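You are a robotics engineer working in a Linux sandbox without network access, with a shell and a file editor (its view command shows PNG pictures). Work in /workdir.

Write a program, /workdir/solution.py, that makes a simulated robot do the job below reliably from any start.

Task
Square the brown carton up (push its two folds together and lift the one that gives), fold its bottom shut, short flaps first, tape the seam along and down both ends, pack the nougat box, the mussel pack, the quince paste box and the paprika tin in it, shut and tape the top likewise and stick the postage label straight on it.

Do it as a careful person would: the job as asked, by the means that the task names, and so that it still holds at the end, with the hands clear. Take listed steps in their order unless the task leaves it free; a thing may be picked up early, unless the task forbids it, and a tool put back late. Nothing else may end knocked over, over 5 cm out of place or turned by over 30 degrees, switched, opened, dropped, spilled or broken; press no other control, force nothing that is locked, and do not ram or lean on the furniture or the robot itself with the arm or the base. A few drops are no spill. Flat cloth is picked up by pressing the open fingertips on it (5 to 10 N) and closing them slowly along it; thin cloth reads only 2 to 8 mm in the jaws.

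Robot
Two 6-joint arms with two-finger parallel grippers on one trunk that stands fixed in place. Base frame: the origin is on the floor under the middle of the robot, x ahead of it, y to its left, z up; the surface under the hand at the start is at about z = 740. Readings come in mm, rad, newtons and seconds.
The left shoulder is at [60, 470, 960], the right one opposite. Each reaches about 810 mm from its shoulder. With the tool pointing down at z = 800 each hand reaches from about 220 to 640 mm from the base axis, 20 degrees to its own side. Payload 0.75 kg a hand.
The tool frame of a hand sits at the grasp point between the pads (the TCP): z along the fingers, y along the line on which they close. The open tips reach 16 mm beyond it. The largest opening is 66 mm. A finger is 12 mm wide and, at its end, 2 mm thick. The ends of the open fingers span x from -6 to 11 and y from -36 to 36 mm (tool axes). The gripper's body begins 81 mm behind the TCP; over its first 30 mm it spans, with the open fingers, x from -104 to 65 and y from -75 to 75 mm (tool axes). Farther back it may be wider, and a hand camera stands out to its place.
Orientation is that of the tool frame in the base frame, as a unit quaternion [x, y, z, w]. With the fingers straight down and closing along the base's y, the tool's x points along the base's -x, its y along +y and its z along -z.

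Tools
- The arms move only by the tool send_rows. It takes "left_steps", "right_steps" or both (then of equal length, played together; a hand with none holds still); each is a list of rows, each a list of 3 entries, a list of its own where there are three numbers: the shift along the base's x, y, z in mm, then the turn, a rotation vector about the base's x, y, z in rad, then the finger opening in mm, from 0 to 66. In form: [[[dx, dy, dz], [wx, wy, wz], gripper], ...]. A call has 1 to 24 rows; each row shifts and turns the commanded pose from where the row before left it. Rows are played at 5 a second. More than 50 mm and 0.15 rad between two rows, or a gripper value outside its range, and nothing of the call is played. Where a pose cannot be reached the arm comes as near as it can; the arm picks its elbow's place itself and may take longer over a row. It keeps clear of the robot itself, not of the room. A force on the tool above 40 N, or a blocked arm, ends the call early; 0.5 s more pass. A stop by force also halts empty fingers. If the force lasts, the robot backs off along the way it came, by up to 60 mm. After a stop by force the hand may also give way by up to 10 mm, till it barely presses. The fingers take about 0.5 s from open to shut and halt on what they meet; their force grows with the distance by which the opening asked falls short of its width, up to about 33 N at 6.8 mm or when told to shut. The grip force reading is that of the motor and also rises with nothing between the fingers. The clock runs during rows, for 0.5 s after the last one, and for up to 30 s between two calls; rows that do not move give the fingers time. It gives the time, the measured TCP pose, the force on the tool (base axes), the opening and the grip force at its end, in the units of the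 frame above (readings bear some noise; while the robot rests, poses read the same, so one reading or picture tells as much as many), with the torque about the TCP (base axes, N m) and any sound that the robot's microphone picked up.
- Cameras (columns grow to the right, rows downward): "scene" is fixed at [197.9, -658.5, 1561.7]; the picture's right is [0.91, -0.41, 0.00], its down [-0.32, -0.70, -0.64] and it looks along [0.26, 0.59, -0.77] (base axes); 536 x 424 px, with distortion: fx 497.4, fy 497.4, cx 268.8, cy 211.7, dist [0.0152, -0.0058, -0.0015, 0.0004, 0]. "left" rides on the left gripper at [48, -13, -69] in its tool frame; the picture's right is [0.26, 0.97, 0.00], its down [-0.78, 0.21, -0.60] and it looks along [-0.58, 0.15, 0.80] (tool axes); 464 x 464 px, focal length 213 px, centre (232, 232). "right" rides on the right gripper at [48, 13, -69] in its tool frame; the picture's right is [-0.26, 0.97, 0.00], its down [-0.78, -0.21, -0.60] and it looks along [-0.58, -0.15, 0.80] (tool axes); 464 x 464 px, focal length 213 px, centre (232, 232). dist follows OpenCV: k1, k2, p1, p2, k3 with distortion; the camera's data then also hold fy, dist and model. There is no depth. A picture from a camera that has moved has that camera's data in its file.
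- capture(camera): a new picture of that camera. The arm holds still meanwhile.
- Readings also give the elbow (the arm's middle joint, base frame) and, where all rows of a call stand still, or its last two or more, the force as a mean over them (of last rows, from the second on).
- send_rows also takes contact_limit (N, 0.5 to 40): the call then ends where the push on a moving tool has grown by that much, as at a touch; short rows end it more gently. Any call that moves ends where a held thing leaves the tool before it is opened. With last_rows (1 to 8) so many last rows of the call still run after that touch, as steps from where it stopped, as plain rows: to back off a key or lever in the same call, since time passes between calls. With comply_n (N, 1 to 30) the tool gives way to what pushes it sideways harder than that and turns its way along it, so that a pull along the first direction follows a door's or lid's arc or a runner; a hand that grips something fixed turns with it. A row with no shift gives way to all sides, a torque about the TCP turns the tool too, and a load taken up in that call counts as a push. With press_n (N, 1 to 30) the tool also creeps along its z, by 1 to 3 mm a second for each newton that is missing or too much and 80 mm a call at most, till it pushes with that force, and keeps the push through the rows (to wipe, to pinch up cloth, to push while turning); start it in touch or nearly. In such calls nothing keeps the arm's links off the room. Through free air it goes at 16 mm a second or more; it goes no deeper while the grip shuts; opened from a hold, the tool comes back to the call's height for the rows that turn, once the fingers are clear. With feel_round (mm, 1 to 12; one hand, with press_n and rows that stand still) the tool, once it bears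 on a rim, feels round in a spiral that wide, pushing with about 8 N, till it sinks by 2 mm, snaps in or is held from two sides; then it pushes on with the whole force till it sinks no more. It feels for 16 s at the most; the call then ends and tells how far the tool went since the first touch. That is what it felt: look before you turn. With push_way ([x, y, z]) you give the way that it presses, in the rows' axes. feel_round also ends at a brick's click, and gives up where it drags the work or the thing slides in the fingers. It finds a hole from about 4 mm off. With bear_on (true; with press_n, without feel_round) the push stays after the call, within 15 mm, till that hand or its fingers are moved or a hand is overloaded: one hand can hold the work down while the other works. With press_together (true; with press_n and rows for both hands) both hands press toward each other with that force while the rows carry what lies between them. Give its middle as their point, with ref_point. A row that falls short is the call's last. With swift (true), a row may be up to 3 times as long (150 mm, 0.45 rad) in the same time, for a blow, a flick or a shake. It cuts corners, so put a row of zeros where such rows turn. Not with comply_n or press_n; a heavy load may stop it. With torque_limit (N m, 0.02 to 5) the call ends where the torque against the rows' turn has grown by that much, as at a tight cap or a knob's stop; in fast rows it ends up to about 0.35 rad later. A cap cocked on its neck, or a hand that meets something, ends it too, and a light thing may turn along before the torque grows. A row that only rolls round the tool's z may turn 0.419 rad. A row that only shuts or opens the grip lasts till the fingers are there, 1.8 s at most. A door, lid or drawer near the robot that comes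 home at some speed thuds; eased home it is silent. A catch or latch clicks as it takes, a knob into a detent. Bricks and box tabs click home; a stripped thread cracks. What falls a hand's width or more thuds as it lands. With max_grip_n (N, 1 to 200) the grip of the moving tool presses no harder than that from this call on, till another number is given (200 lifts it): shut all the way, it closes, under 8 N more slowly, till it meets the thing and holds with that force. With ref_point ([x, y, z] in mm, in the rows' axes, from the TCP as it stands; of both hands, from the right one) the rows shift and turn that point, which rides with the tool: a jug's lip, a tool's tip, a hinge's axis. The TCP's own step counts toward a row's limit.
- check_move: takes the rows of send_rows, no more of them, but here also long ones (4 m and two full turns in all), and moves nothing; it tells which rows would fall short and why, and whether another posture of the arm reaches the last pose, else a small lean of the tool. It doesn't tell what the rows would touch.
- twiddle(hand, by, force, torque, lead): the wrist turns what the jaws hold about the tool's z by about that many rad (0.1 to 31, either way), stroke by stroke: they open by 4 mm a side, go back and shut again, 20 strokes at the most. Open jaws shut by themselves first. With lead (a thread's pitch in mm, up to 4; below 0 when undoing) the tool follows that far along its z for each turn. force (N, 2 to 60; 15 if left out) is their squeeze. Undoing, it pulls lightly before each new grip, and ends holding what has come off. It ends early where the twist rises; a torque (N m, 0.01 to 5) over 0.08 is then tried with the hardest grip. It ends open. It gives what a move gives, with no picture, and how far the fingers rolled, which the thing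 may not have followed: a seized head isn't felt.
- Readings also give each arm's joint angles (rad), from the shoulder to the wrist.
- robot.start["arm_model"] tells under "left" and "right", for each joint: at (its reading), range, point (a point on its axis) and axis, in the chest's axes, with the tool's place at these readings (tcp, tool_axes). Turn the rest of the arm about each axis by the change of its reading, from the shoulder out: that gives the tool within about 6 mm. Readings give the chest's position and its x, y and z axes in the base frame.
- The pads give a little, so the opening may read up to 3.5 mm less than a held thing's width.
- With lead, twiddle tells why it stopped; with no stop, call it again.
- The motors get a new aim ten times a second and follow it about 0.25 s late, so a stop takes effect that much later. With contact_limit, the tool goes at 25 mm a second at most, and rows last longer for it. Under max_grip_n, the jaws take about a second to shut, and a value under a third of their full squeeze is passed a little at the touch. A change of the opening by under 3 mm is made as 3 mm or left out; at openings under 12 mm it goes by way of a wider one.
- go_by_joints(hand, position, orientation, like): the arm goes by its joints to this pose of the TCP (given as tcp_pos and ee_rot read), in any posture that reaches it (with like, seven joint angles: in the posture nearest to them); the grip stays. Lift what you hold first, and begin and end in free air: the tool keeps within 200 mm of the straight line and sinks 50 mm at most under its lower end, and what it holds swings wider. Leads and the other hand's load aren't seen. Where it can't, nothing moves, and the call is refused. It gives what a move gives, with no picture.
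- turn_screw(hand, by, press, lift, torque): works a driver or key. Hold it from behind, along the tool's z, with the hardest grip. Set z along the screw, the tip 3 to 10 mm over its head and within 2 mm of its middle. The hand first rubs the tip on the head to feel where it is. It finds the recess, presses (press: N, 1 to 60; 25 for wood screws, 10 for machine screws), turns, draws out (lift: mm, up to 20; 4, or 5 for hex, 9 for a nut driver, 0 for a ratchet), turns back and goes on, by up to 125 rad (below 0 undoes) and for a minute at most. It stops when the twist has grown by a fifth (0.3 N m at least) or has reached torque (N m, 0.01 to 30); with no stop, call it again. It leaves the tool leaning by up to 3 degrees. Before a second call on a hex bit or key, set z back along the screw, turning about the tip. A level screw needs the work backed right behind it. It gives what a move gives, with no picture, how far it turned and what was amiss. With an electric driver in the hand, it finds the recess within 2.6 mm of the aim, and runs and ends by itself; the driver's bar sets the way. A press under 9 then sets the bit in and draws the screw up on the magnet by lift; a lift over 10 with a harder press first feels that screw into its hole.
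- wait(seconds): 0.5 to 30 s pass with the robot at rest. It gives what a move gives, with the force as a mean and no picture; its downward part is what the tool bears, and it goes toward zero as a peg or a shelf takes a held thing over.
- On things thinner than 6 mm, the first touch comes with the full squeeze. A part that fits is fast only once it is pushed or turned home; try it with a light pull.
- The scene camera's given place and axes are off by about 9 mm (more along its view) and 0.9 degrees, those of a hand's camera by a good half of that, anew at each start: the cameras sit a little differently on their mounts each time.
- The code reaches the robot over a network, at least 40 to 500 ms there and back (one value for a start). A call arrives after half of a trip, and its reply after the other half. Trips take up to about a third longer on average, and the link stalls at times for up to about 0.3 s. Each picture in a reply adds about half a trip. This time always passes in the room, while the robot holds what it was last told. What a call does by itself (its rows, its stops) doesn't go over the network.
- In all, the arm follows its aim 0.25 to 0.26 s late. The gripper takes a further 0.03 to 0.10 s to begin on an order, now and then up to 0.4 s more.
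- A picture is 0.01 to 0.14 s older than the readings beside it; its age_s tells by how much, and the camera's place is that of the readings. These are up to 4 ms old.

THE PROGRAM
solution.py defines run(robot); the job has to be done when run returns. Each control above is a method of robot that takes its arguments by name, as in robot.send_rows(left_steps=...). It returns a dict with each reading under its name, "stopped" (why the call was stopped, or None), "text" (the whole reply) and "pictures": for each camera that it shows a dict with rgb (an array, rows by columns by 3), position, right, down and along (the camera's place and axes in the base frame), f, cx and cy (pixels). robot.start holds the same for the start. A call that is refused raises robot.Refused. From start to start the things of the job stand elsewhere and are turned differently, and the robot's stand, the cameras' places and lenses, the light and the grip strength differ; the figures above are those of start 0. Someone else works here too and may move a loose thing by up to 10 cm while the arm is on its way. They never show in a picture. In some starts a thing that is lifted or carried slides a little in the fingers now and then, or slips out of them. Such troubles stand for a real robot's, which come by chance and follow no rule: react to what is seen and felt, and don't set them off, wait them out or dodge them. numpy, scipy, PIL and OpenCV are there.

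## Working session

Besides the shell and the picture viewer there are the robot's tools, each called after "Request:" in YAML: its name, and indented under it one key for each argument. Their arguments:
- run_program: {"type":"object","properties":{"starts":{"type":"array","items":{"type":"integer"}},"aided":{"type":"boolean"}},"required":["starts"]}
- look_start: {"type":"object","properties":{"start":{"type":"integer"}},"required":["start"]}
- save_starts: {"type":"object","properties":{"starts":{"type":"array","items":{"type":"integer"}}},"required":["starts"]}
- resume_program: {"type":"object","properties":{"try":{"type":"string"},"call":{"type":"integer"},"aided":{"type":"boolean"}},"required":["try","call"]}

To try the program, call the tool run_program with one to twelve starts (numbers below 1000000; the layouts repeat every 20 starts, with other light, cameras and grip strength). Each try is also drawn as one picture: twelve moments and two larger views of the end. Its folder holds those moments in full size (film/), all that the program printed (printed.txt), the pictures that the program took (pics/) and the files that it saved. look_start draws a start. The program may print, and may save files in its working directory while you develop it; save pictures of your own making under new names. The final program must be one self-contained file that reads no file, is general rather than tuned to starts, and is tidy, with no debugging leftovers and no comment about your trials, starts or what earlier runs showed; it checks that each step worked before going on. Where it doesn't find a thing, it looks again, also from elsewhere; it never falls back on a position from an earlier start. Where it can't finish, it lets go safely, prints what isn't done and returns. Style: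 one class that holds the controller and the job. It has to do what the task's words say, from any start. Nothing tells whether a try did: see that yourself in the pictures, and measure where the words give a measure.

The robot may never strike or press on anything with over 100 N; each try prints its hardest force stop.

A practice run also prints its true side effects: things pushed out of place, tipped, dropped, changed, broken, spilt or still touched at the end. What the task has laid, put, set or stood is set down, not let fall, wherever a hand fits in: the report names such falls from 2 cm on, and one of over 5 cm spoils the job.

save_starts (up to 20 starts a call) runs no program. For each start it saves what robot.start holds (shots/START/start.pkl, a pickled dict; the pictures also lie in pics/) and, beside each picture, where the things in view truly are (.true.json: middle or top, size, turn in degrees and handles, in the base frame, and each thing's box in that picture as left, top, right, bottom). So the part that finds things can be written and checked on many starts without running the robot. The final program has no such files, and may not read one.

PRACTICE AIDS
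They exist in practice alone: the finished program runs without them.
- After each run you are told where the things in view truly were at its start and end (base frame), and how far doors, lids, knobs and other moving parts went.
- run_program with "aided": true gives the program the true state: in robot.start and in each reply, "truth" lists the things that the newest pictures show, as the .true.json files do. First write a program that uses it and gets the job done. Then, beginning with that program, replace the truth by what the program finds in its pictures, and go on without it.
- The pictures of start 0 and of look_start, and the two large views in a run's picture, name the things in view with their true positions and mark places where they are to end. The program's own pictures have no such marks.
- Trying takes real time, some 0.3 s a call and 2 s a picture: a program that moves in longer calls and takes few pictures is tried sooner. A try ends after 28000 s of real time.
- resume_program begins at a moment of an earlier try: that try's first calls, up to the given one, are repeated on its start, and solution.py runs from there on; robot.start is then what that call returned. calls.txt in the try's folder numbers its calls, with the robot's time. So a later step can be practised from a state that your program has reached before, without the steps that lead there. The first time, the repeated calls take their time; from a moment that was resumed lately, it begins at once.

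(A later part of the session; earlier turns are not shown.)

```bash
cd /workdir && cat src/10_math.py src/12_vision.py src/14_match.py
```

```text
def vec(*values):
    return np.array(values, float)


def norm(v):
    return np.linalg.norm(v, axis=-1)


def unit(v):
    v = np.asarray(v, float)
    return v / norm(v)[..., None]


def wrap(angle, period=2 * np.pi):
    return (angle + period / 2) % period - period / 2


def turn(rotvec):
    rotvec = np.asarray(rotvec, float)
    return Rotation.from_rotvec(rotvec.reshape(-1, 3)).as_matrix().reshape(rotvec.shape + (3,))


def spin(axis, degrees):
    return turn(np.radians(degrees)[..., None] * unit(axis))


def rotvec(rot):
    return Rotation.from_matrix(rot.reshape(-1, 3, 3)).as_rotvec().reshape(rot.shape[:-1])


def heading(v):
    return np.degrees(np.arctan2(v[1], v[0]))


def frame(z, x=None, y=None):
    """The rotation with this z axis and its x (or y) axis as near as can be to the one given."""
    z = unit(z)
    x = np.cross(y, z) if x is None else np.asarray(x, float)
    x = unit(x - z * (x * z).sum(-1, keepdims=True))
    return np.stack([x, np.cross(z, x), z + 0 * x], -1)


def about(axis, angle):
    """Rotations about a coordinate axis (0, 1 or 2), for an array of angles in rad."""
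    rot = np.zeros(np.shape(angle) + (3, 3))
    i, j = (axis + 1) % 3, (axis + 2) % 3
    rot[..., axis, axis] = 1
    rot[..., i, i] = rot[..., j, j] = np.cos(angle)
    rot[..., j, i] = np.sin(angle)
    rot[..., i, j] = -rot[..., j, i]
    return rot


def shoulder(hand):
    return vec(60, -470 * SIDE[hand], 960)


def links(hand, q):
    """Elbow, wrist, TCP and tool rotation for joint angles q (any number of them at once)."""
    s = SIDE[hand]
    base = about(2, s * q[..., 0])
    elbow = shoulder(hand) + UPPER_ARM * (base @ about(1, q[..., 1] + ELBOW_BEND))[..., 2]
    fore = base @ about(1, q[..., 1] + q[..., 2])
    wrist = elbow + FOREARM * fore[..., 2]
    rot = fore @ about(2, s * q[..., 3]) @ about(1, q[..., 4]) @ about(2, s * q[..., 5])
    return elbow, wrist, wrist + HAND * rot[..., 2], rot


def forward(hand, q):
    return links(hand, q)[2:]


def inverse(hand, pos, rot, flipped=False):
    """Joint angles for tool poses, NaN where the pose is too far."""
    s = SIDE[hand]
    w = pos - HAND * rot[..., 2] - shoulder(hand)
    cos = ((w * w).sum(-1) - UPPER_ARM ** 2 - FOREARM ** 2) / (2 * UPPER_ARM * FOREARM)
    bend = np.arccos(np.clip(cos, -1, 1))
    q1 = np.arctan2(w[..., 1], w[..., 0])
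    q2 = (np.arctan2(np.hypot(w[..., 0], w[..., 1]), w[..., 2]) - ELBOW_BEND
          - np.arctan2(FOREARM * np.sin(bend), UPPER_ARM + FOREARM * np.cos(bend)))
    q3 = bend + ELBOW_BEND
    m = np.swapaxes(about(2, q1) @ about(1, q2 + q3), -1, -2) @ rot
    q4 = wrap(s * np.arctan2(m[..., 1, 2], m[..., 0, 2]) + np.pi * flipped)
    q5 = np.arccos(np.clip(m[..., 2, 2], -1, 1)) * (-1 if flipped else 1)
    q6 = wrap(s * np.arctan2(m[..., 2, 1], -m[..., 2, 0]) + np.pi * flipped)
    q = np.stack([s * q1, q2, q3, q4, q5, q6], -1)
    return np.where(np.abs(cos)[..., None] <= 1, q, np.nan)


def joint_drag(hand, q):
    """How far each joint sags under the arm's weight, and how far its friction makes it trail (rad)."""
    elbow, wrist, _, rot = links(hand, q)
    lever = 0.35 * elbow + 0.65 * wrist + 32 * rot[:, 2] - shoulder(hand)
    weight = np.hypot(lever[0], lever[1]) / 400
    return vec(0, 26 * weight, 4, 0, 1, 0) / 1000, vec(3.6, 7.5 + 13 * weight, 7.2, 3.6, 4.5, 4.3) / 1000


def joint_give(hand, q, force, point):
    """How far the joints give when a point of the tool (in its own frame) pushes with a force."""
    pos, rot = forward(hand, np.vstack([q, q + 1e-5 * np.eye(6)]))
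    places = pos + rot @ point
    return (places[1:] - places[0]) @ force / 1e-2 / STIFFNESS


def between(start, end, count):
    """Poses after start up to end, in count even steps."""
    part = np.arange(1, count + 1)[:, None] / count
    swing = rotvec(end[1] @ start[1].T)
    return start[0] + part * (end[0] - start[0]), turn(part * swing) @ start[1]


def stacked(path):
    """Turns a list of waypoints, each with the poses of all options, into poses [option, waypoint]."""
    return [np.stack(column, 1) for column in zip(*path)]


def box(centre, size, rot=None, corner=0.0):
    """A box whose edges along its z are rounded by corner."""
    return Record(centre=np.array(centre, float), half=np.array(size, float) / 2,
                  rot=np.eye(3) if rot is None else rot, corner=corner)


def box_distance(b, points):
    def outside(s, t):
        return np.hypot(np.maximum(s, 0), np.maximum(t, 0)) + np.minimum(np.maximum(s, t), 0)

    d = np.abs((points - b.centre) @ b.rot) - b.half
    return outside(outside(d[..., 0] + b.corner, d[..., 1] + b.corner) - b.corner, d[..., 2])


def gun_boxes(pos, rot):
    """The tape gun's roll, handle and head; its x points from the handle to the roller."""
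    parts = {"gun roll": ((35, 9, 0), (108, 108, 58), 54), "gun handle": ((-87, -18, -3), (134, 24, 34), 0),
             "gun head": ((112, -30, 0), (84, 66, 58), 20)}
    return {name: box(pos + rot @ vec(*at), size, rot, corner) for name, (at, size, corner) in parts.items()}


def fill(b, radius):
    """Balls (x, y, z, radius) that roughly fill a box."""
    radius = min(radius, max(b.half.min(), 5.0))
    spans = np.maximum(b.half - radius, 0)
    axes = [np.linspace(-s, s, int(np.ceil(s / radius * 1.2)) + 1) for s in spans]
    points = np.array(list(itertools.product(*axes))) @ b.rot.T + b.centre
    return np.column_stack([points, np.full(len(points), radius)])


def apart(centres, radii, theirs, their_radii):
    """How far sets of balls stay from one other set."""
    flat = centres.reshape(-1, 3)
    near = ((theirs > flat.min(0) - 140) & (theirs < flat.max(0) + 140)).all(-1)
    theirs = theirs[near]
    square = (centres ** 2).sum(-1)[..., None] - 2 * centres @ theirs.T + (theirs ** 2).sum(-1)
    return (np.sqrt(np.maximum(square, 0)) - radii[:, None] - their_radii[near]).min((-1, -2), initial=100)


def hand_balls(hand, opening):
    """Balls that fill the fingers, and balls that fill the rest of the hand, in the tool frame."""
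    fingers, body = [], []
    for side in (-1, 1):
        for z in (15, 6, -4, -15, -27, -40):
            radius, half = 1 + (16 - z) * 0.197, 5 + (16 - z) * 0.41
            fingers += [(x * (half - radius), side * (opening / 2 + radius), z, radius) for x in (-1, 0, 1)]
        body += [(x, side * (opening / 2 + 12), -64, 14) for x in (-9, 9)]
        body += [(-95, side * 15, -107, 10), (-95, side * 15, -133, 10)]
    body += [(x, y, -91, 12) for x in (-24, 14) for y in np.linspace(-64, 64, 7)]
    body += [(x, 13 * SIDE[hand], -84, 16) for x in (34, 51)]
    body += [(x, 0, -120, 25) for x in (-45, -78)]
    body += [(0, 0, z, 35) for z in (-120, -155, -190, -220)]
    return np.array(fingers, float), np.array(body, float)


def project(view, points):
    local = (points - view.pos) @ view.rot
    return view.centre + view.focal * local[..., :2] / np.maximum(local[..., 2:], 1e-3)


def sights(view, pixels):
    """The directions in which pixels look, in the camera's own axes."""
    return unit(np.insert((pixels - view.centre) / view.focal, 2, 1.0, axis=-1))


def sample(image, pixels):
    """An image's values at any array of pixel places; zero outside it."""
    flat = np.clip(pixels, -5, 5000).astype(np.float32).reshape(-1, 2)
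    rows = np.resize(flat, (len(flat) // 1000 + 1, 1000, 2))
    values = cv2.remap(image, rows, None, cv2.INTER_LINEAR)
    return values.reshape((-1,) + image.shape[2:])[:len(flat)].reshape(pixels.shape[:-1] + image.shape[2:])


def plane(xs, ys, z):
    """Points of a level plane, with x along the rows and y along the columns."""
    return np.stack(np.meshgrid(xs, ys, [z], indexing="ij"), -1)[:, :, 0].astype(float)


def open_sight(view, centres, radii):
    """1 where the picture is clear of some balls, else 0."""
    height, width = view.rgb.shape[:2]
    ways = sights(view, plane(np.arange(1.5, width, 4), np.arange(1.5, height, 4), 0)[..., :2]) @ view.rot.T
    to = centres - view.pos
    outside = norm(to) > radii + 5
    to, radii = to[outside], radii[outside]
    clear = (ways @ to.T < np.sqrt(norm(to) ** 2 - radii ** 2)).all(-1).T
    clear = cv2.resize(clear.astype(np.float32), (width, height), interpolation=cv2.INTER_NEAREST)
    return cv2.erode(clear, np.ones((7, 7)), borderValue=0)


def features(view, step=1.25):
    """Keypoints of a picture, found where it is laid out flat on the table: pixels, places, descriptors."""
    points = plane(np.arange(100, 1000, step), np.arange(-900, 650, step), TABLE + 20)
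    pixels = project(view, points)
    grey = sample(cv2.cvtColor(view.rgb, cv2.COLOR_RGB2GRAY), pixels)
    steep = (view.pos - points)[..., 2] > 0.45 * norm(view.pos - points)
    mask = cv2.erode((steep & (sample(view.clear, pixels) > 0.99)).astype(np.uint8), np.ones((9, 9)))
    sift = cv2.SIFT_create(1500, contrastThreshold=0.02)
    keys = {key.pt: cv2.KeyPoint(*key.pt, key.size, 0, key.response, key.octave) for key in sift.detect(grey, mask)}
    keys, descriptors = sift.compute(grey, [key for key in keys.values() if key.size < 14])
    if len(keys) < 2:
        return Record(pixels=np.zeros((0, 2)), places=np.zeros((0, 3)), descriptors=np.zeros((0, 128)))
    places = points[0, 0] + step * np.array([(key.pt[1] - 0.25, key.pt[0] - 0.25, 0) for key in keys])
    return Record(pixels=project(view, places), places=places, descriptors=unit(np.sqrt(descriptors)))


def matches(views):
    """Pairs of sights that seem to show the same spot: the two views' numbers and the two directions."""
    found, pairs = [features(view) for view in views], []
    for (i, a), (j, b) in itertools.combinations(enumerate(found), 2):
        if min(len(a.places), len(b.places)) < 2:
            continue
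        far = np.sqrt(np.maximum(2 - 2 * a.descriptors @ b.descriptors.T, 0))
        far[norm(a.places[:, None] - b.places) > 200] = 2
        best, (first, second) = far.argmin(1), np.partition(far, 1, axis=1)[:, :2].T
        good = np.flatnonzero((first < 0.8 * second) & (first < 0.5) & (far.argmin(0)[best] == np.arange(len(best))))
        pairs += [(i, j, sights(views[i], a.pixels[k]), sights(views[j], b.pixels[best[k]]))
                  for k in good[np.argsort(first[good])[:60]]]
    return [np.array(column) for column in zip(*pairs)]


def misses(pos, rot, pairs):
    """The angles (rad) by which pairs of sights miss each other."""
    i, j, a, b = pairs
    a, b, base = np.einsum("nij,nj->ni", rot[i], a), np.einsum("nij,nj->ni", rot[j], b), pos[j] - pos[i]
    return (np.cross(a, b) * base).sum(-1) / np.hypot(norm(np.cross(a, base)), norm(np.cross(b, base)))


def true_camera(view, error):
    """A camera's place, given the errors of its arm's six joints and the shift and turn of its mount."""
    pos, rot = view.mount[0] + error[6:9], turn(error[9:]) @ view.mount[1]
    if view.camera == "scene":
        return pos, rot
    tool_pos, tool_rot = forward(view.camera, view.joints + error[:6])
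    return tool_pos + tool_rot @ pos, tool_rot @ rot


def calibrate(views, pairs):
    """The errors of the cameras that make matching sights meet."""
    usual = np.array([[0.04] * 6 + [5.0] * 3 + [0.006] * 3] * 2 + [[0.0] * 6 + [7.0] * 3 + [0.015] * 3])

    def errors(x):
        return dict(zip(CAMERAS, x.reshape(3, 12) * usual))

    def miss_at(x):
        return misses(*map(np.array, zip(*[true_camera(view, errors(x)[view.camera]) for view in views])), pairs)

    x = np.zeros(36)
    for scale in np.repeat([0.05, 0.025, 0.012, 0.006, 0.003, 0.002, 0.002], 2):
        miss = miss_at(x)
        weight = 1 / (1 + (miss / scale) ** 2) / max(scale, 0.004)
        slope = np.array([(miss_at(x + 1e-3 * step) - miss) / 1e-3 * weight for step in np.eye(36)])
        x = x - np.linalg.solve(slope @ slope.T + np.eye(36), slope @ (miss * weight) + x)
    return errors(x)


def tones(rgb):
    """Brightness, red against green and green against blue, all as logarithms."""
    r, g, b = np.moveaxis(np.log(rgb.astype(np.float32) + 10), -1, 0)
    return np.stack([(r + 2 * g + b) / 4, r - g, g - b], -1)


def colour_cast(views):
    """The tones of white in some pictures of one camera, and the gain that gives the table's wood its usual depth."""
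    tone = np.concatenate([tones(view.rgb)[view.clear > 0][::7] for view in views])
    bright = tone[tone[:, 0] > np.percentile(tone[:, 0], 60)]
    white = np.median(bright[bright[:, 2] < np.percentile(bright[:, 2], 15) + 0.06], 0)
    wood = (tone - white)[(np.abs(tone - white - COLOURS["wood"][0])[:, 1:] < 0.18).all(-1), 1:]
    return white.astype(np.float32), np.float32(sum(COLOURS["wood"][0][1:]) / np.median(wood, 0).sum())

def edge_fields(view):
    """Three ever sharper maps of how surely an edge runs through each pixel, by its doubled angle."""
    smooth = cv2.GaussianBlur(view.tone, (0, 0), 0.6)
    across, down = (cv2.Sobel(smooth, cv2.CV_32F, 1 - k, k) / 8 for k in range(2))
    xx, yy, xy = ((a * b).sum(-1) for a, b in ((across, across), (down, down), (across, down)))
    field = np.stack([xx - yy, 2 * xy], -1) * (view.clear / (xx + yy + 0.03 ** 2))[..., None]
    return [np.dstack([cv2.GaussianBlur(field, (0, 0), blur), view.clear]) for blur in (3.0, 1.5, 0.7)]


def strokes(starts, ends, step=9.0):
    """Points along straight edges, each with the edge's direction: rows of six numbers."""
    rows = []
    for start, end in zip(np.array(starts, float), np.array(ends, float)):
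        count = max(int(norm(end - start) / step), 1)
        part = (np.arange(count)[:, None] + 0.5) / count
        rows.append(np.hstack([start + part * (end - start), np.tile(unit(end - start), (count, 1))]))
    return np.vstack(rows)


def box_edges(b, step=9.0):
    """The edges of a box; those of a thin one are the rim of its middle plane."""
    half = np.where(b.half < 2.5, 0, b.half)
    corners = np.unique(np.array(list(itertools.product((-1, 1), repeat=3))) * half, axis=0)
    pairs = np.array([(p, q) for p, q in itertools.combinations(corners, 2) if (p != q).sum() == 1])
    return strokes(*(pairs @ b.rot.T + b.centre).swapaxes(0, 1), step)


def ring(centre, radius):
    corners = vec(*centre) + radius * spin(Z, np.arange(0, 361, 12.0)) @ X
    return strokes(corners[:-1], corners[1:], radius)


def spots(colour, xs, ys, z):
    """Places on a level face, each with the tones that it should show and their spread."""
    points = plane(xs, ys, z).reshape(-1, 3)
    return np.hstack([points, np.tile(np.ravel(COLOURS[colour]), (len(points), 1))])


def hidden(points, eye, boxes):
    """Which points lie behind one of the boxes as seen from eye."""
    way = unit(eye - points)
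    result = np.zeros(points.shape[:-1], bool)
    for b in boxes:
        start, slope = (points - b.centre) @ b.rot, way @ b.rot + 1e-9
        first, last = np.sort([(side * (b.half - 0.4) - start) / slope for side in (-1, 1)], 0)
        result |= np.maximum(first.max(-1), 0) < last.min(-1)
    return result


def edge_votes(view, points, ways, level):
    """How well edges show at points of the world (-1 to 1), and whether the view can tell."""
    pixels = project(view, points)
    way = project(view, points + ways) - pixels
    x, y = way[..., 0], way[..., 1]
    field = sample(view.edges[level], pixels)
    return (field[..., 0] * (y * y - x * x) - field[..., 1] * 2 * x * y) / (x * x + y * y + 1e-3), field[..., 2]


def colour_votes(view, points, colours):
    """How well points of the world show their colours (0 to 1), and whether the view can tell."""
    pixels = project(view, points)
    off = (sample(view.tone, pixels) - colours[..., :3]) / colours[..., 3:]
    known = sample(view.clear, pixels) * ((view.pos - points)[..., 2] > 0.35 * norm(view.pos - points))
    return known * np.exp(-0.5 * (off * off).sum(-1)), known


def placed(points, places, shift=True):
    """Points of a thing at each of its places, which are rows of x, y, z and yaw."""
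    turned = points @ np.swapaxes(about(2, np.radians(places[..., 3])), -1, -2)
    return turned + places[..., None, :3] * shift


def agreement(shape, places, views, level, near=None):
    """How well a shape's edges and colours show at each of its places.

    What each view can see of the shape is worked out for the place near; without it, only what
    shows from above is used.
    """
    sums = np.zeros((4, len(places)))
    for view in views:
        eye = 1e5 * Z if near is None else (view.pos - near[:3]) @ spin(Z, near[3])
        edges, marks = (rows[~hidden(rows[:, :3], eye, shape.boxes)] for rows in (shape.edges, shape.spots))
        if near is None:
            edges = edges[::len(edges) // 40 + 1]
        votes = edge_votes(view, placed(edges[:, :3], places), placed(edges[:, 3:], places, False), level)
        sums += np.array([vote.sum(-1) for vote in votes + colour_votes(view, placed(marks[:, :3], places), marks[:, 3:])])
    return sums[0] / (sums[1] + 0.2 * len(shape.edges)), sums[2] / (sums[3] + 0.3 * len(shape.spots) + 1e-6)


def best_views(shape, place, views, count=8):
    """The views that show a thing best."""
    points = placed(shape.edges[:, :3], place)
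    worth = [sample(v.clear, project(v, points)).mean() * v.focal[0] / max(norm(v.pos - place[:3]), 250) for v in views]
    return [views[i] for i in np.argsort(worth)[::-1][:count] if worth[i] > 0]


def refine(shape, place, views, height=False, first=0):
    """Moves a shape from a rough place to where it fits best; gives the place and how well it fits."""
    views = best_views(shape, place, views)
    degree = np.degrees(1 / norm(shape.edges[:, :2]).mean())
    moves = np.column_stack(grid(*[[0, -1, 1]] * 2, [0, -1, 1] if height else [0], [0, -degree, degree]))
    for level, step in ((0, 5.0), (1, 2.0), (2, 1.0), (2, 0.4))[first:]:
        for _ in range(8):
            edge, colour = agreement(shape, place + step * moves, views, level, place)
            best = np.argmax(edge + 0.3 * colour * (level == 0))
            place = place + step * moves[best]
            if not best:
                break
    return Record(place=place, edge=edge[best], colour=colour[best], score=edge[best] + 0.6 * colour[best])


def search(shape, views, low, high, z, yaws, tries=4):
    """The best fit of a shape whose origin lies within a level rectangle."""
    step = np.clip(norm(shape.edges[:, :2]).mean() / 8, 7, 12)
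    places = np.column_stack(grid(np.arange(low[0], high[0], step), np.arange(low[1], high[1], step), [z], yaws))
    marks = shape.spots[::len(shape.spots) // 8 + 1]
    if len(places) > 3000:
        merit = []
        for some in np.array_split(places, len(places) // 3000):
            points = placed(marks[:, :3], some)
            votes, known = np.sum([colour_votes(view, points, marks[:, 3:]) for view in views], 0)
            merit.append((votes / (known + 0.5)).sum(-1))
        places = places[np.argsort(np.concatenate(merit))[-3000:]]
    edge, colour = agreement(shape, places, views, 0)
    score, fits = edge + 0.3 * colour, []
    for _ in range(tries):
        place = places[np.argmax(score)]
        fits.append(refine(shape, place, views))
        score[(norm(places[:, :2] - place[:2]) < 2.5 * step) & (np.abs(places[:, 3] - place[3]) < 25)] = -1
    return max(fits, key=lambda fit: fit.score)
```

```bash
cd /workdir && cat src/15_carton.py src/16_shapes.py src/17_fit.py
```

```text
def tilted(tilt, azimuth):
    """The direction that leans from straight down by tilt toward azimuth (degrees)."""
    t, a = np.radians(np.broadcast_arrays(tilt, azimuth))
    return np.stack([np.sin(t) * np.cos(a), np.sin(t) * np.sin(a), -np.cos(t)], -1)


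def grid(*axes):
    return [values.ravel() for values in np.meshgrid(*axes, indexing="ij")]


def changed(record, **changes):
    return Record(**{**vars(record), **changes})


def picked(record, which):
    """Some of the entries of a record of arrays."""
    return Record(**{key: values[which] for key, values in vars(record).items()})


def wall(carton, index):
    """A wall's inner middle, its direction round the carton, its outward normal and its length.

    The carton's x runs along the front wall and its y from the bottom to the top; its angle is
    that of the fold between the front and the left wall, near 0 when flat and 90 when square.
    """
    u, axis, n = carton.rot.T
    e = u * np.cos(np.radians(carton.angle)) + n * np.sin(np.radians(carton.angle))
    along, middle, length = [(u, -e * WIDTH, LENGTH), (e, u * LENGTH, WIDTH),
                             (-u, e * WIDTH, LENGTH), (-e, -u * LENGTH, WIDTH)][index]
    return Record(middle=carton.pos + middle / 2, along=along, out=np.cross(axis, along), length=length)


def flap(carton, end, index, angle=None):
    """The root of a flap's inner face, the way from there to its edge and its outward normal, folded in by angle."""
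    w, up = wall(carton, index), carton.rot[:, 1] * (2 * end - 1)
    angle = np.radians(carton.flaps[end, index] if angle is None else angle)
    way, out = up * np.cos(angle) - w.out * np.sin(angle), w.out * np.cos(angle) + up * np.sin(angle)
    return Record(hinge=w.middle + HINGE[index] * up + BOARD / 2 * (w.out - out), along=w.along, length=w.length - 4,
                  way=way, out=out)


def carton_boxes(carton):
    boxes = {}
    for index in range(4):
        w = wall(carton, index)
        boxes[f"carton wall {index}"] = box(w.middle + w.out * BOARD / 2, (w.length, 2 * HINGE[index], BOARD),
                                            frame(w.out, x=w.along))
        for end in (BOTTOM, TOP):
            f = flap(carton, end, index)
            boxes[f"carton flap {end}{index}"] = box(f.hinge + f.way * FLAP / 2 + f.out * BOARD / 2,
                                                     (f.length, FLAP, BOARD), frame(f.out, x=f.along))
    return boxes


def carton_points(carton):
    """Points along the rims of a carton's panels."""
    rim = np.array([(x, y, 0) for x in np.linspace(-1, 1, 7) for y in (-1, 1)] + [(-1, 0, 0), (1, 0, 0)])
    return np.vstack([b.centre + rim * b.half @ b.rot.T for b in carton_boxes(carton).values()])


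def turned(carton, rot, centre=None):
    """The carton turned about its middle, or about another point."""
    centre = carton.pos if centre is None else centre
    return changed(carton, pos=centre + rot @ (carton.pos - centre), rot=rot @ carton.rot)


def set_on(carton, height):
    """The carton with its lowest point at a height."""
    lowest = min(b.centre[2] - np.abs(b.rot[2]) @ b.half for b in carton_boxes(carton).values())
    return changed(carton, pos=carton.pos + (height - lowest) * Z)


def tipped(carton):
    """The ways in which a carton may lie once it has tipped over one of its lower edges."""
    ways = []
    for way in (sign * axis for axis in carton.rot.T if abs(axis[2]) < 0.5 for sign in (1, -1)):
        reach = ((carton_points(carton) - carton.pos) @ way).max()
        edge = carton.pos * [1, 1, 0] + reach * way + carton_points(carton)[:, 2].min() * Z
        ways.append(turned(carton, spin(np.cross(Z, way), 90), edge))
    return ways


def put_at(carton, x, y, yaw):
    """The carton moved over the table, with its long walls along yaw or the reverse, whichever is nearer."""
    rot = spin(Z, wrap(yaw - heading(carton.rot[:, 0]), 180)) @ carton.rot
    return changed(carton, pos=vec(x, y, carton.pos[2]), rot=rot)


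def on_the_way(start, end, part):
    return changed(turned(start, turn(part * rotvec(end.rot @ start.rot.T))), pos=start.pos + part * (end.pos - start.pos))


def folded(carton, end, angles):
    """The carton with some flaps of one end at other angles."""
    flaps = carton.flaps.copy()
    flaps[end, list(angles)] = list(angles.values())
    return changed(carton, flaps=flaps)


def upper_end(carton):
    return TOP if carton.rot[2, 1] > 0 else BOTTOM


def lid(carton):
    """The middle of a standing carton's upper face, the seam's way ahead, and the way to its left."""
    ahead = carton.rot[:, 0] * np.sign(carton.rot[0, 0])
    return carton.pos + Z * (HINGE[FRONT] + BOARD / 2), ahead, np.cross(Z, ahead)


def top_spots(carton):
    """Places on the upper face of a flat or a shut carton that bear a fingertip."""
    up = np.argmax(np.abs(carton.rot[2]))
    half = vec(165, 108, BOARD) if carton.angle < 20 else vec(HALF_LONG, HINGE[FRONT] + BOARD / 2, HALF_WIDE)
    half[np.arange(3) != up] -= 20 * (carton.angle >= 20)
    parts = np.insert(np.column_stack(grid(*[np.linspace(-1, 1, 5)] * 2)), up, np.sign(carton.rot[2, up]), axis=1)
    return carton.pos + parts * half @ carton.rot.T


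def long_sides(carton):
    """The long wall on each hand's side."""
    left = FRONT if wall(carton, FRONT).out @ lid(carton)[2] > 0 else BACK
    return {"left": left, "right": 2 - left}


def tool_options(tilts, azimuths):
    """Tool rotations that lean toward azimuths, either way up, with the tilt, azimuth and roll of each."""
    tilt, azimuth, roll = grid(tilts, azimuths, [0, 180])
    return frame(tilted(tilt, azimuth), x=-Z) @ spin(Z, roll), tilt, azimuth, roll


def touching(point, normal, rot, gap=0.0):
    """The TCP where the fingertips touch a face at point."""
    corners = np.array([(x, y * (gap / 2 + 2), 0) for x in (-6, 7) for y in (-1, 1)])
    return point - rot @ TIP + normal * np.max(-(normal @ rot) @ corners.T, -1)[..., None]


def crowding(hand, pos, rot, carton):
    """The cost of tool poses at which the hand, but for its fingers, comes near a carton."""
    body = hand_balls(hand, 0)[1]
    centres = pos[..., None, :] + body[:, :3] @ np.swapaxes(rot, -1, -2)
    room = np.min([(box_distance(b, centres) - body[:, 3]).min(-1) for b in carton_boxes(carton).values()], 0)
    return np.where(room > 2, np.maximum(12 - room, 0) / 4, np.inf)


def on_flap(f, side, rot, reach=52.0):
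    """The TCP where shut fingers meet a flap's outer (side 1) or inner face, with their tips or their flank."""
    normal, fingers = side * f.out, rot[..., 2]
    slope = np.minimum(np.arctan2(-fingers @ normal, -fingers @ f.way) - np.radians(22), 0)[..., None]
    edge = f.hinge + f.out * BOARD * (side > 0) + FLAP * f.way
    return touching(edge - (FLAP - reach) * (f.way * np.cos(slope) + normal * np.sin(slope)), normal, rot)


def astride(f, skew, roll):
    """Tool rotations with the fingers on both sides of a flap, skewed in its plane."""
    skew = np.radians(skew)[:, None]
    return frame(f.along * np.sin(skew) - f.way * np.cos(skew), y=f.out) @ spin(Z, roll)


def box_grips(size, pitches, offsets, rolls=(0,), skews=(0,)):
    """Tool poses, in the axes of a box that stands on its origin, that take it by its long sides; and their cost.

    Fingers that come rolled or skewed turn the box as they shut: held is the pose that is likely afterward.
    """
    pitch, offset, roll, skew, flip = grid(pitches, offsets, rolls, skews, [0, 180])
    slope = np.radians(np.abs(roll))
    height = np.minimum(size[2] - max(13, size[2] / 3) + 6 * np.abs(np.sin(np.radians(pitch))),
                        size[2] - 7 - (size[1] / 2 + 8) * np.tan(slope))
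    tips = np.outer(offset, X) + np.outer(height, Z)
    rot, held = (spin(Z, flip + part * skew) @ spin(X, part * roll) @ spin(Y, pitch) @ frame(-Z, x=-X) for part in (1, 0.4))
    cost = np.abs(pitch) / 15 + np.abs(offset) / 12 + np.abs(roll) / 5 + np.abs(skew) / 6
    return picked(Record(pos=tips - rot @ TIP, rot=rot, held_pos=tips - held @ TIP, held_rot=held, cost=cost),
                  height > OPEN / 2 * np.sin(slope))


def gun_hold():
    """How the tool is turned in the gun's own axes while it holds the handle."""
    return frame(tilted(45, 0), x=X)


def gun_load():
    return np.vstack([fill(b, 20) for b in gun_boxes(-GUN_GRIP @ gun_hold(), gun_hold().T).values()])


def gun_pose(carton, along, above, lean):
    """The tool pose that has the gun's roller at a place over the seam, with the gun leaning back by lean."""
    top, ahead, left = lid(carton)
    rot = spin(-left, float(lean)) @ np.column_stack([-Z, ahead, -left])
    return top + along * ahead + above * Z + rot @ (GUN_GRIP - ROLLER), rot @ gun_hold()

def solid(size, colour, step=9.0):
    """The shape of a box that stands on its origin."""
    b = box((0, 0, size[2] / 2), size)
    xs, ys = (np.linspace(6 - half, half - 6, count) for half, count in zip(b.half, (5, 3)))
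    return Record(boxes=[b], edges=box_edges(b, step), spots=spots(colour, xs, ys, size[2]))


def sides_up(size, colour):
    """The shapes of a box on each of the sides on which it may come to rest."""
    return [solid((*sorted(np.delete(size, up), reverse=True), size[up]), colour) for up in range(3) if size[up] < 80]


def gun_shape():
    """The tape gun on its side, with its origin at the height of its middle."""
    boxes = gun_boxes(np.zeros(3), np.eye(3))
    rim = [ring((35, 9, 27), 54), ring((35, 9, 27), 38)]
    marks = [spots("red", [-140, -110, -80, -50], [-18], 14), spots("red", [15, 55], [-11, 29], 29),
             spots("orange", [-11, 81], [9], 29), spots("orange", [35], [-37, 55], 29)]
    return Record(boxes=[box((35, 9, 0), (76, 76, 52)), boxes["gun handle"]], spots=np.vstack(marks),
                  edges=np.vstack(rim + [box_edges(boxes["gun handle"])]))


def label_shape(ground="slate"):
    """The label on a ground of some colour; its x points from the free end to the yellow band."""
    band = strokes([(40, -38, 0)], [(40, 38, 0)])
    marks = [spots("white", [-50, -15, 15], [-34, 34], 0), spots("yellow", [48], [-33, 0, 33], 0),
             spots(ground, [0, 65], [-48, 48], 0)]
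    return Record(boxes=[], edges=np.vstack([box_edges(box((0, 0, 0), LABEL + (0,)), 6), band]), spots=np.vstack(marks))


def flat_shape():
    """The flat carton; its x points from the fold at the short upper wall to the other fold."""
    long, wide, top = (LENGTH + WIDTH) / 2, HINGE[0] + FLAP, 2 * BOARD
    slots = strokes([(WIDTH - long, s * HINGE[0], top) for s in (-1, 1)], [(WIDTH - long, s * wide, top) for s in (-1, 1)], 4)
    return Record(boxes=[], edges=np.vstack([box_edges(box((0, 0, top), (2 * long, 2 * wide, 0)), 12), slots]),
                  spots=spots("card", np.linspace(-160, 160, 5), [-105, 0, 105], top))


def tray_shape(size, inside=None):
    """A white board or basin on the wooden table, by its upper rim."""
    edges = box_edges(box((0, 0, size[2]), (size[0], size[1], 0)), 14)
    rim = edges[::3]
    outward = np.abs(rim[:, [4, 3, 5]]) * np.sign(rim[:, :3])
    marks = [np.hstack([rim[:, :3] + outward * by, np.tile(np.ravel(COLOURS[colour]), (len(rim), 1))])
             for colour, by in ((("white", -6), ("wood", 12)) if inside is None else (("white", -5),))]
    if inside:
        marks.append(spots(inside, [-30, 0, 30], [-40, 0, 40], size[2] - 10))
    return Record(boxes=[], edges=edges, spots=np.vstack(marks))


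def leaflet_box(place):
    """The leaflet that leans back from its lower edge at place."""
    rot = spin(Z, place[3]) @ spin(Y, -60.5)
    return box(place[:3] + rot @ vec(152, 0, -10), (304, 423, 20), rot)


def leaflet_shape():
    b = leaflet_box(np.zeros(4))
    marks = spots("white", [12, 150], [-200, -100, 0, 100, 200], 0)
    marks[:, :3] = marks[:, :3] @ b.rot.T
    return Record(boxes=[], edges=box_edges(box(b.rot[:, 0] * 152, (304, 423, 0), b.rot), 14), spots=marks)


def table_edge_shape():
    return Record(boxes=[], edges=strokes([(0, -400, 0)], [(0, 400, 0)], 20),
                  spots=spots("wood", [10], np.linspace(-400, 400, 15), 0))


def carton_shape(carton):
    """The edges of a carton as it is folded, with its origin below its middle at zero height."""
    carton, edges = changed(carton, pos=carton.pos * Z), []
    for index in range(4):
        w = wall(carton, index)
        corners = w.middle + np.outer([-0.5, 0.5, 0.5, -0.5], w.along * w.length)
        corners += np.outer([-1, -1, 1, 1], carton.rot[:, 1] * HINGE[index])
        edges += [strokes(corners + face, np.roll(corners, 1, 0) + face, 14) for face in (0, BOARD * w.out)]
        edges += [flap_edges(carton, end, index, rim=carton.flaps[end, index] < 80 or index % 2) for end in (BOTTOM, TOP)]
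    return Record(boxes=list(carton_boxes(carton).values()), edges=np.vstack(edges), spots=np.zeros((0, 9)))


def flap_edges(carton, end, index, angle=None, rim=True):
    """The edges of both faces of a flap; the rim of a long flap that is shut may lie under tape."""
    f = flap(carton, end, index, angle)
    root = f.hinge + np.outer((-0.5, 0.5), f.along * f.length)
    edge = root + FLAP * f.way
    starts, ends = np.array([root[0], edge[1], edge[0]][:2 + rim]), np.array([edge[0], root[1], edge[1]][:2 + rim])
    return np.vstack([strokes(starts + face, ends + face, 14) for face in (0, BOARD * f.out)])


def fit_flaps(carton, end, views):
    """The carton with the flaps of one end at the angles at which their edges show best."""
    angles = np.arange(-69, 118, 3.0)
    for index in (FRONT, BACK, RIGHT, LEFT):
        if index % 2 and carton.flaps[end, [FRONT, BACK]].max() > 35:
            break
        edges = np.array([flap_edges(carton, end, index, angle) for angle in angles])
        others = [b for name, b in carton_boxes(carton).items() if name != f"carton flap {end}{index}"]
        score = 0.07 * np.exp(-((angles - carton.flaps[end, index]) / 20) ** 2)
        for view in views:
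            votes, known = edge_votes(view, edges[..., :3], edges[..., 3:], 1)
            score += ((votes - 0.15 * known) * ~hidden(edges[..., :3], view.pos, others)).mean(-1) / len(views)
        carton = folded(carton, end, {index: angles[np.argmax(score)]})
    return carton


def bare_seam(carton, views):
    """Whether the seam of the carton's bottom is in sight and shows no tape."""
    seam = carton.pos + np.column_stack(grid(np.linspace(-90, 90, 10), [-HINGE[FRONT] - 3], [-10, 10])) @ carton.rot.T
    warmth = []
    for view in views:
        pixels = project(view, seam)
        known = (sample(view.clear, pixels) > 0.99) & ~hidden(seam, view.pos, carton_boxes(carton).values())
        warmth += list(sample(view.tone, pixels)[known, 1:].sum(-1))
    return len(warmth) > 15 and np.percentile(warmth, 70) < 0.68


def fit_carton(guess, views, reach=24.0, swing=12.0, loose=(), shear=0.0):
    """The carton that fits the views best near a guess, and how well it fits.

    Where one of the ends in loose is up, its flaps may stand at other angles than guessed. The
    folds may be off by up to shear degrees.
    """
    def at(carton, place):
        return changed(turned(carton, spin(Z, place[3])), pos=place[:3] + carton.pos * Z)

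    def polish(carton, first):
        fit = refine(carton_shape(carton), vec(*carton.pos[:2], 0, 0), views, first=first)
        return changed(at(carton, fit.place), score=fit.edge)

    def sheared(carton, by):
        lowest = carton_points(carton)[:, 2].min()
        carton = changed(carton, angle=carton.angle + by)
        carton = turned(carton, spin(Z, by / 3 * carton.rot[2, 1]))
        return changed(carton, pos=carton.pos + (lowest - carton_points(carton)[:, 2].min()) * Z)

    shifts, starts = np.arange(-reach, reach + 1, 8.0), []
    places = np.column_stack(grid(guess.pos[0] + shifts, guess.pos[1] + shifts, [0], np.arange(-swing, swing + 1, 4.0)))
    places = places[norm(places[:, :2] - guess.pos[:2]) < reach + 6]
    for by in np.arange(-(shear // 10), shear // 10 + 1) * 10:
        carton = sheared(guess, by)
        shape = carton_shape(carton)
        shape.edges = shape.edges[::3]
        edge = agreement(shape, places, views, 0, vec(*guess.pos[:2], 0, 0))[0]
        for _ in range(3):
            place = places[np.argmax(edge)]
            starts.append((edge.max(), at(carton, place)))
            edge[(norm(places[:, :2] - place[:2]) < 14) & (np.abs(places[:, 3] - place[3]) < 9)] = -1
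    fits = []
    for _, carton in sorted(starts, key=lambda start: -start[0])[:3]:
        carton = polish(carton, 0)
        for step in (4.0, 1.5):
            if upper_end(guess) in loose and abs(guess.rot[2, 1]) > 0.9:
                carton = fit_flaps(changed(carton, flaps=guess.flaps), upper_end(guess), views)
            carton = max([polish(sheared(carton, by), 1) for by in ((0, -step, step) if shear else (0,))],
                         key=lambda fit: fit.score)
        fits.append(carton)
    return max(fits, key=lambda fit: fit.score)
```

```bash
cd /workdir && cat src/20_motion.py
```

```text
class Packer:
    """The arms' controller, the eyes and the job."""

    def __init__(self, robot):
        self.robot = robot
        self.now = robot.start
        self.rng = np.random.default_rng(0)
        self.offset = {h: np.zeros(6) for h in SIDE}
        self.grip = {h: OPEN for h in SIDE}
        self.load = {h: np.zeros((0, 4)) for h in SIDE}
        self.point = {h: TIP for h in SIDE}
        self.aim, self.slip, self.trim, self.push, self.sent = {}, {}, {}, {}, {}
        for hand in SIDE:
            self.restart(hand)
        self.table, self.table_edge = TABLE, 0.0
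        self.world = {"stand": box((0, 0, 730), (350, 1400, 200))}
        self.errors = {camera: np.zeros(12) for camera in CAMERAS}
        self.mount, self.white, self.things, self.held, self.homes = {}, {}, {}, {}, {}
        self.troubles = RuntimeError, robot.Refused
        self.carton, self.doubted, self.taped, self.sealed = None, None, set(), set()
        self.passed, self.parked, self.inside = set(), set(), {}
        self.heard = ""

    # ------------------------------------------------------------------ readings

    def call(self, name, **arguments):
        reply = getattr(self.robot, name)(**arguments)
        if "t" in reply:
            self.now = reply
            self.heard += str(reply.get("heard", ""))
        return reply

    def reading(self, hand):
        """The joint angles as read, freed of their noise by the steadier reading of the tool's pose."""
        rough = np.delete(np.array(self.now[hand + "_joint angles"], float), 2)
        fine = inverse(hand, *self.read_pose(hand), rough[4] < 0)
        return fine if np.abs(fine - rough).max() < 0.02 else rough

    def read_pose(self, hand):
        return (np.array(self.now[hand + "_tcp_pos"], float),
                Rotation.from_quat(self.now[hand + "_ee_rot"]).as_matrix())

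    def joints(self, hand):
        return self.reading(hand) + self.offset[hand]

    def pose(self, hand):
        """Where the tool is."""
        return forward(hand, self.joints(hand))

    def goal(self, hand):
        """Where the tool was last told to be."""
        return forward(hand, self.aim[hand] + self.offset[hand])

    def tip(self, hand):
        """Where the point that the hand works with is."""
        pos, rot = self.pose(hand)
        return pos + rot @ self.point[hand]

    def gap(self, hand):
        return self.now[hand + "_finger_gap"]

    def pushing(self):
        return tuple(hand for hand in SIDE if self.push[hand].any())

    def restart(self, hand):
        """Takes the arm to be told to stay where it is, as it is after a stop."""
        self.aim[hand] = self.reading(hand)
        self.slip[hand], self.trim[hand], self.push[hand] = np.zeros(6), np.zeros(6), np.zeros(3)
        self.sent[hand] = forward(hand, self.aim[hand] - joint_drag(hand, self.aim[hand])[0])

    # ------------------------------------------------------------------ moving

    def command(self, hand, q):
        """Aims at true joint angles q and gives the angles to command for them."""
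        aim = q - self.offset[hand]
        step = aim - self.aim[hand]
        sag, friction = joint_drag(hand, aim)
        self.slip[hand] = np.clip(self.slip[hand] + step / 0.001, -1, 1)
        self.trim[hand] = self.trim[hand] * np.exp(-np.abs(step) / 0.25)
        self.aim[hand] = aim
        give = joint_give(hand, q, self.push[hand], self.point[hand]) if self.push[hand].any() else 0
        return aim - sag + self.slip[hand] * friction + self.trim[hand] + give

    def follow(self, paths, grips=None, pushes=None, **options):
        """Plays joint paths (one row each entry) of one or both hands.

        On the way, the force that a hand pushes with changes evenly to the one in pushes, and stays.
        """
        self.grip.update(grips or {})
        rows = {hand: [] for hand in paths}
        count = max(map(len, paths.values()))
        for i in range(count):
            for hand, force in (pushes or {}).items():
                self.push[hand] = self.push[hand] + (force - self.push[hand]) / (count - i)
            poses = {h: forward(h, self.command(h, path[min(i, len(path) - 1)])) for h, path in paths.items()}
            size = max(max(norm(pos - self.sent[h][0]) / 49, norm(rotvec(rot @ self.sent[h][1].T)) / 0.147)
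                       for h, (pos, rot) in poses.items())
            for hand, pose in poses.items():
                for pos, rot in zip(*between(self.sent[hand], pose, int(size) + 1)):
                    shift = np.round(pos - self.sent[hand][0], 1)
                    swing = np.round(rotvec(rot @ self.sent[hand][1].T), 3)
                    self.sent[hand] = self.sent[hand][0] + shift, turn(swing) @ self.sent[hand][1]
                    rows[hand].append([shift.tolist(), swing.tolist(), float(self.grip[hand])])
        for first in range(0, len(rows[hand]), 24):
            reply = self.call("send_rows", **{h + "_steps": r[first:first + 24] for h, r in rows.items()}, **options)
            short = [h for h in paths if any(key.startswith(h + " hand out of reach") for key in reply)]
            if reply["stopped"] or short:
                for hand in SIDE if reply["stopped"] else paths:
                    self.restart(hand)
                raise RuntimeError(reply["stopped"] or f"the {short[0]} hand fell short")

    def solve(self, hand, pos, rot):
        """The joint path for a row of tool poses, in the wrist's present posture."""
        path = inverse(hand, np.asarray(pos, float), rot, self.aim[hand][4] + self.offset[hand][4] < 0)
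        if np.isnan(path).any():
            raise RuntimeError(f"the {hand} hand cannot reach")
        return path

    def glide(self, ways, step=25.0, **options):
        """Moves hands in step with each other along straight lines through their lists of poses."""
        last, paths = {hand: self.goal(hand) for hand in ways}, {hand: [] for hand in ways}
        for poses in zip(*ways.values()):
            poses = dict(zip(ways, poses))
            count = max(max(norm(pos - last[h][0]) / step, norm(rotvec(rot @ last[h][1].T)) / 0.1, 1)
                        for h, (pos, rot) in poses.items())
            for hand, pose in poses.items():
                paths[hand] += list(self.solve(hand, *between(last[hand], pose, int(np.ceil(count - 1e-6)))))
            last = poses
        self.follow(paths, **options)

    def trace(self, strokes, marks, step=25.0, **options):
        """Moves hands through some waypoints of their strokes."""
        self.glide({s.hand: [(s.pos[j], s.rot[j]) for j in marks] for s in strokes}, step, **options)

    def shift(self, hand, *moves, step=25.0, **options):
        pos, rot = self.goal(hand)
        self.glide({hand: [(pos + move, rot) for move in np.cumsum(moves, 0)]}, step, **options)

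    def press(self, pushes, rows=4):
        """Changes the forces that hands push with where they are."""
        self.follow({h: [self.aim[h] + self.offset[h]] * rows for h in pushes}, pushes=pushes)

    def set_grip(self, hand, opening, rows=3, **options):
        self.follow({hand: [self.aim[hand] + self.offset[hand]] * rows}, {hand: opening}, **options)

    def settle(self, *hands, tolerance=2.0):
        """Nudges hands in free air until they stand where they were told to."""
        for _ in range(3):
            paths = {}
            for hand in hands:
                if norm(self.pose(hand)[0] - self.goal(hand)[0]) > tolerance:
                    error = self.reading(hand) - self.aim[hand]
                    error = np.where(np.abs(error) > vec(1.5, 1.5, 2, 4, 4, 6) / 1000, np.clip(error, -0.04, 0.04), 0)
                    way = np.where(error == 0, self.slip[hand], -np.sign(error))
                    # A joint that must turn back is led short, so that it does not overshoot.
                    short = 0.2 * (way - self.slip[hand]) * joint_drag(hand, self.aim[hand])[1]
                    self.trim[hand], self.slip[hand] = self.trim[hand] - error - short, way
                    paths[hand] = [self.aim[hand] + self.offset[hand]] * 2
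            if not paths:
                return
            self.follow(paths)

    # ------------------------------------------------------------------ planning

    def balls(self, hand, q, opening=None):
        """Centres and radii of balls that fill the arm, and how many of them (the first) may touch things."""
        fingers, body = hand_balls(hand, self.grip[hand] if opening is None else opening)
        local = np.vstack([self.load[hand], fingers, body])
        elbow, wrist, pos, rot = links(hand, q)
        part = np.linspace(0, 0.85, 6)[:, None]
        centres = np.concatenate([pos[..., None, :] + local[:, :3] @ np.swapaxes(rot, -1, -2),
                                  elbow[..., None, :] + part * (wrist - elbow)[..., None, :]], -2)
        return centres, np.r_[local[:, 3], np.full(6, 38.0)], len(local) - len(body)

    def clearance(self, hand, q, opening=None, touch=(), ignore=(), other=None):
        """How far the arm stays from everything at each of the joint vectors q.

        The fingers and what they hold may meet the things named in touch. The other arm is taken
        to stand at the joint angles other, or where it is.
        """
        centres, radii, soft = self.balls(hand, q, opening)
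        lowest, highest = centres.reshape(-1, 3).min(0) - 100, centres.reshape(-1, 3).max(0) + 100
        room = np.full(q.shape[:-1], 60.0)
        for name, b in self.world.items():
            span = np.abs(b.rot) @ b.half
            if name.startswith(tuple(ignore)) or (b.centre + span < lowest).any() or (b.centre - span > highest).any():
                continue
            first = soft if name.startswith(tuple(touch)) else 0
            room = np.minimum(room, (box_distance(b, centres[..., first:, :]) - radii[first:]).min(-1))
        if "arm" not in ignore:
            theirs, their_radii, _ = self.balls(OTHER[hand], self.joints(OTHER[hand]) if other is None else other)
            room = np.minimum(room, apart(centres, radii, theirs, their_radii) - 10)
        return room

    def choose(self, hand, pos, rot, cost=0.0, want=20.0, least=3.0, leap=(), opening=OPEN, touch=(), ignore=(),
               beside=None):
        """Picks the best of several strokes, given as poses [option, waypoint].

        Gives a record with the option's index, its poses, its joint angles and its strain (lower is
        better). From the waypoints in leap, the arm will travel to the next by any way. Meanwhile,
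        the other hand may go through the stroke beside.
        """
        pos, rot = np.broadcast_arrays(np.asarray(pos, float)[..., None], rot)
        pos = pos[..., 0]
        count = len(pos)
        q = np.concatenate([inverse(hand, pos, rot, flipped) for flipped in (False, True)])
        read = q - self.offset[hand]
        slack = np.minimum(read - LOW, HIGH - read).min((-1, -2))
        slack = np.minimum(slack, q[..., 2].min(-1) - ELBOW_BEND - 0.38)
        slack = np.minimum(slack, np.abs(read[..., 4]).min(-1) - 0.15)
        steps = np.abs(np.diff(q, axis=1))
        jump = np.delete(steps, list(leap), 1).max((-1, -2), initial=0)
        way_there = 0.3 * np.abs(q[:, 0] - self.joints(hand)) @ JOINT_COST
        score = (np.tile(cost + np.zeros(count), 2) + 10 * np.maximum(0.3 - slack, 0) + way_there
                 + 0.3 * steps[:, list(leap)].sum(1) @ JOINT_COST)
        order = [i for i in np.argsort(score) if slack[i] > 0.05 and jump[i] < 1.2 and score[i] < np.inf][:1200]
        best = None
        for first in range(0, len(order), 24):
            some = np.array(order[first:first + 24])
            if best and score[some[0]] > best.score:
                break
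            room = self.clearance(hand, q[some], opening, touch, ignore + ("arm",)).min(-1)
            if beside and room.max() > least:
                mine, theirs = self.balls(hand, q[some], opening), self.balls(beside.hand, beside.q, beside.opening)
                for j in range(0, len(beside.q), len(beside.q) // 6 + 1):
                    room = np.minimum(room, apart(mine[0][:, j], mine[1], theirs[0][j], theirs[1]) - 5)
            total = np.where(room > least, score[some] + 0.4 * np.maximum(want - room, 0), np.inf)
            k = np.argmin(total)
            if total[k] < (best.score if best else np.inf):
                index = some[k] % count
                best = Record(hand=hand, index=index, q=q[some[k]], pos=pos[index].copy(), rot=rot[index],
                              score=total[k], strain=total[k] - way_there[some[k]], opening=opening)
        if not best:
            raise RuntimeError(f"the {hand} hand cannot get there")
        return best

    def route(self, hand, start, end, margin=25.0, **contact):
        """Joint waypoints from start to end that keep clear of everything, by a margin if they can."""
        ends = np.array([start, end])
        end_points = forward(hand, ends)[0]
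        end_room = np.minimum(self.clearance(hand, ends, **contact), 0.8 * margin) - 3

        def clear(q):
            away = norm(forward(hand, q)[0][:, None] - end_points) + 60 * norm((q[:, None] - ends)[..., 3:])
            return self.clearance(hand, q, **contact) > np.minimum(end_room + margin * away / 125, margin).min(-1)

        def passable(a, b):
            return clear(np.linspace(a, b, int(np.abs(b - a) @ JOINT_COST / 0.07) + 3)).all()

        if passable(start, end):
            return [end]
        nodes = [start, end]
        for q in ends:
            pos, rot = forward(hand, q)
            ways = [Z, -rot[:, 2], unit(Z - rot[:, 2] + 1e-6), unit(shoulder(hand) + 400 * Z - pos)]
            lifted = pos + np.array([way * far for way in ways for far in (40, 90, 160, 250)])
            nodes += list(inverse(hand, lifted, np.broadcast_to(rot, (len(lifted), 3, 3)), q[4] < 0))
        nodes = np.array([q for q in nodes if not np.isnan(q).any()])
        for spread in (0.15, 0.3, 0.5):
            a, b = (nodes[self.rng.integers(len(nodes), size=90)] for _ in range(2))
            mixed = a + self.rng.random((90, 1)) * (b - a) + self.rng.normal(0, spread, (90, 6))
            mixed[:, 1] -= self.rng.random(90) * 2 * spread
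            extra = np.vstack([nodes[2:], mixed])
            read = extra - self.offset[hand]
            extra = extra[((read > LOW + 0.08) & (read < HIGH - 0.08)).all(-1) & (extra[:, 2] > 0.4)]
            nodes = np.vstack([ends, extra[clear(extra)]])
            length = norm((nodes[:, None] - nodes) * JOINT_COST) + 0.15
            length[0, 1] = length[1, 0] = np.inf
            passed = set()
            for _ in range(150):
                far, before = dijkstra(length + 0.15 * length ** 2, indices=1, return_predecessors=True)
                if np.isinf(far[0]):
                    break
                chain = [0]
                while chain[-1] != 1:
                    chain.append(before[chain[-1]])
                for i, j in zip(chain, chain[1:]):
                    if (i, j) not in passed and not passable(nodes[i], nodes[j]):
                        length[i, j] = length[j, i] = np.inf
                        break
                    passed.add((i, j))
                else:
                    return list(nodes[chain[1:]])
        if margin > 8:
            return self.route(hand, start, end, margin / 2, **contact)
        raise RuntimeError(f"no clear way for the {hand} arm")

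    def by_joints(self, hand, q, depth=0):
        """One straight move in joint space, for where rows would meet the wrist's singularity."""
        before = self.aim[hand], self.slip[hand], self.trim[hand]
        command = self.command(hand, q)
        pos, rot = forward(hand, command)
        try:
            reply = self.call("go_by_joints", hand=hand, position=pos.tolist(), like=np.insert(command, 2, 0).tolist(),
                              orientation=Rotation.from_matrix(rot).as_quat().tolist())
        except self.robot.Refused as refusal:
            self.aim[hand], self.slip[hand], self.trim[hand] = before
            if depth == 3:
                raise RuntimeError(str(refusal)) from refusal
            middle = (self.aim[hand] + self.offset[hand] + q) / 2
            if abs(middle[4]) < 0.15:
                middle[4] = np.copysign(0.15, middle[4])
            self.by_joints(hand, middle, depth + 1)
            self.by_joints(hand, q, depth + 1)
            return
        self.sent[hand] = pos, rot
        if reply["stopped"]:
            for h in SIDE:
                self.restart(h)
            raise RuntimeError(reply["stopped"])

    def pass_through(self, hand, waypoints, grips, pace):
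        last, path = self.aim[hand] + self.offset[hand], []
        for q in waypoints:
            wrist = vec(last[4], q[4]) - self.offset[hand][4]
            if wrist[0] * wrist[1] < 0 or np.abs(wrist).min() < 0.14:
                if path:
                    self.follow({hand: path}, grips)
                self.by_joints(hand, q)
                path = []
            else:
                pos, rot = forward(hand, np.linspace(last, q, 11))
                rows = max(norm(np.diff(pos, axis=0)).max() * 10 / 45, np.abs(q - last).max() / 0.16,
                           norm(rotvec(rot[1:] @ np.swapaxes(rot[:-1], 1, 2))).max() * 10 / 0.135)
                path += list(np.linspace(last, q, int(rows / pace) + 2)[1:])
            last = q
        self.follow({hand: path + [last]}, grips)
        if np.abs(self.joints(hand) - last).max() > 0.1:
            self.restart(hand)
            raise RuntimeError(f"the {hand} arm did not arrive")

    def travel(self, hand, end, grip=None, pace=1.0):
        """Takes the arm through free air to the joint angles end."""
        grip = self.grip[hand] if grip is None else grip
        if grip != self.grip[hand] and self.clearance(hand, self.joints(hand), OPEN) < 5:
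            self.travel(hand, end, None, pace)
            self.set_grip(hand, grip)
            return
        for tries_left in (2, 1, 0):
            waypoints = self.route(hand, self.aim[hand] + self.offset[hand], end, opening=max(grip, self.grip[hand]))
            try:
                self.pass_through(hand, waypoints, {hand: grip}, pace)
                return
            except RuntimeError:
                if not tries_left or (hand in self.held and self.gap(hand) < 10):
                    raise

    def rest(self, hand):
        self.travel(hand, inverse(hand, vec(280, -520 * SIDE[hand], 1050), frame(-Z, x=-X)))

    def begin(self, *strokes, busy=(), pace=1.0):
        """Takes hands to the starts of their strokes; an arm that is in the way, and not busy, makes room."""
        for stroke in strokes:
            other = OTHER[stroke.hand]
            way = stroke.q if len(strokes) == 1 else stroke.q[:1]
            if other not in busy and self.clearance(stroke.hand, way, ignore=tuple(self.world)).min() < 25:
                self.rest(other)
            self.travel(stroke.hand, stroke.q[0], None if stroke.hand in self.held else stroke.opening, pace)
            busy += (stroke.hand,)
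```

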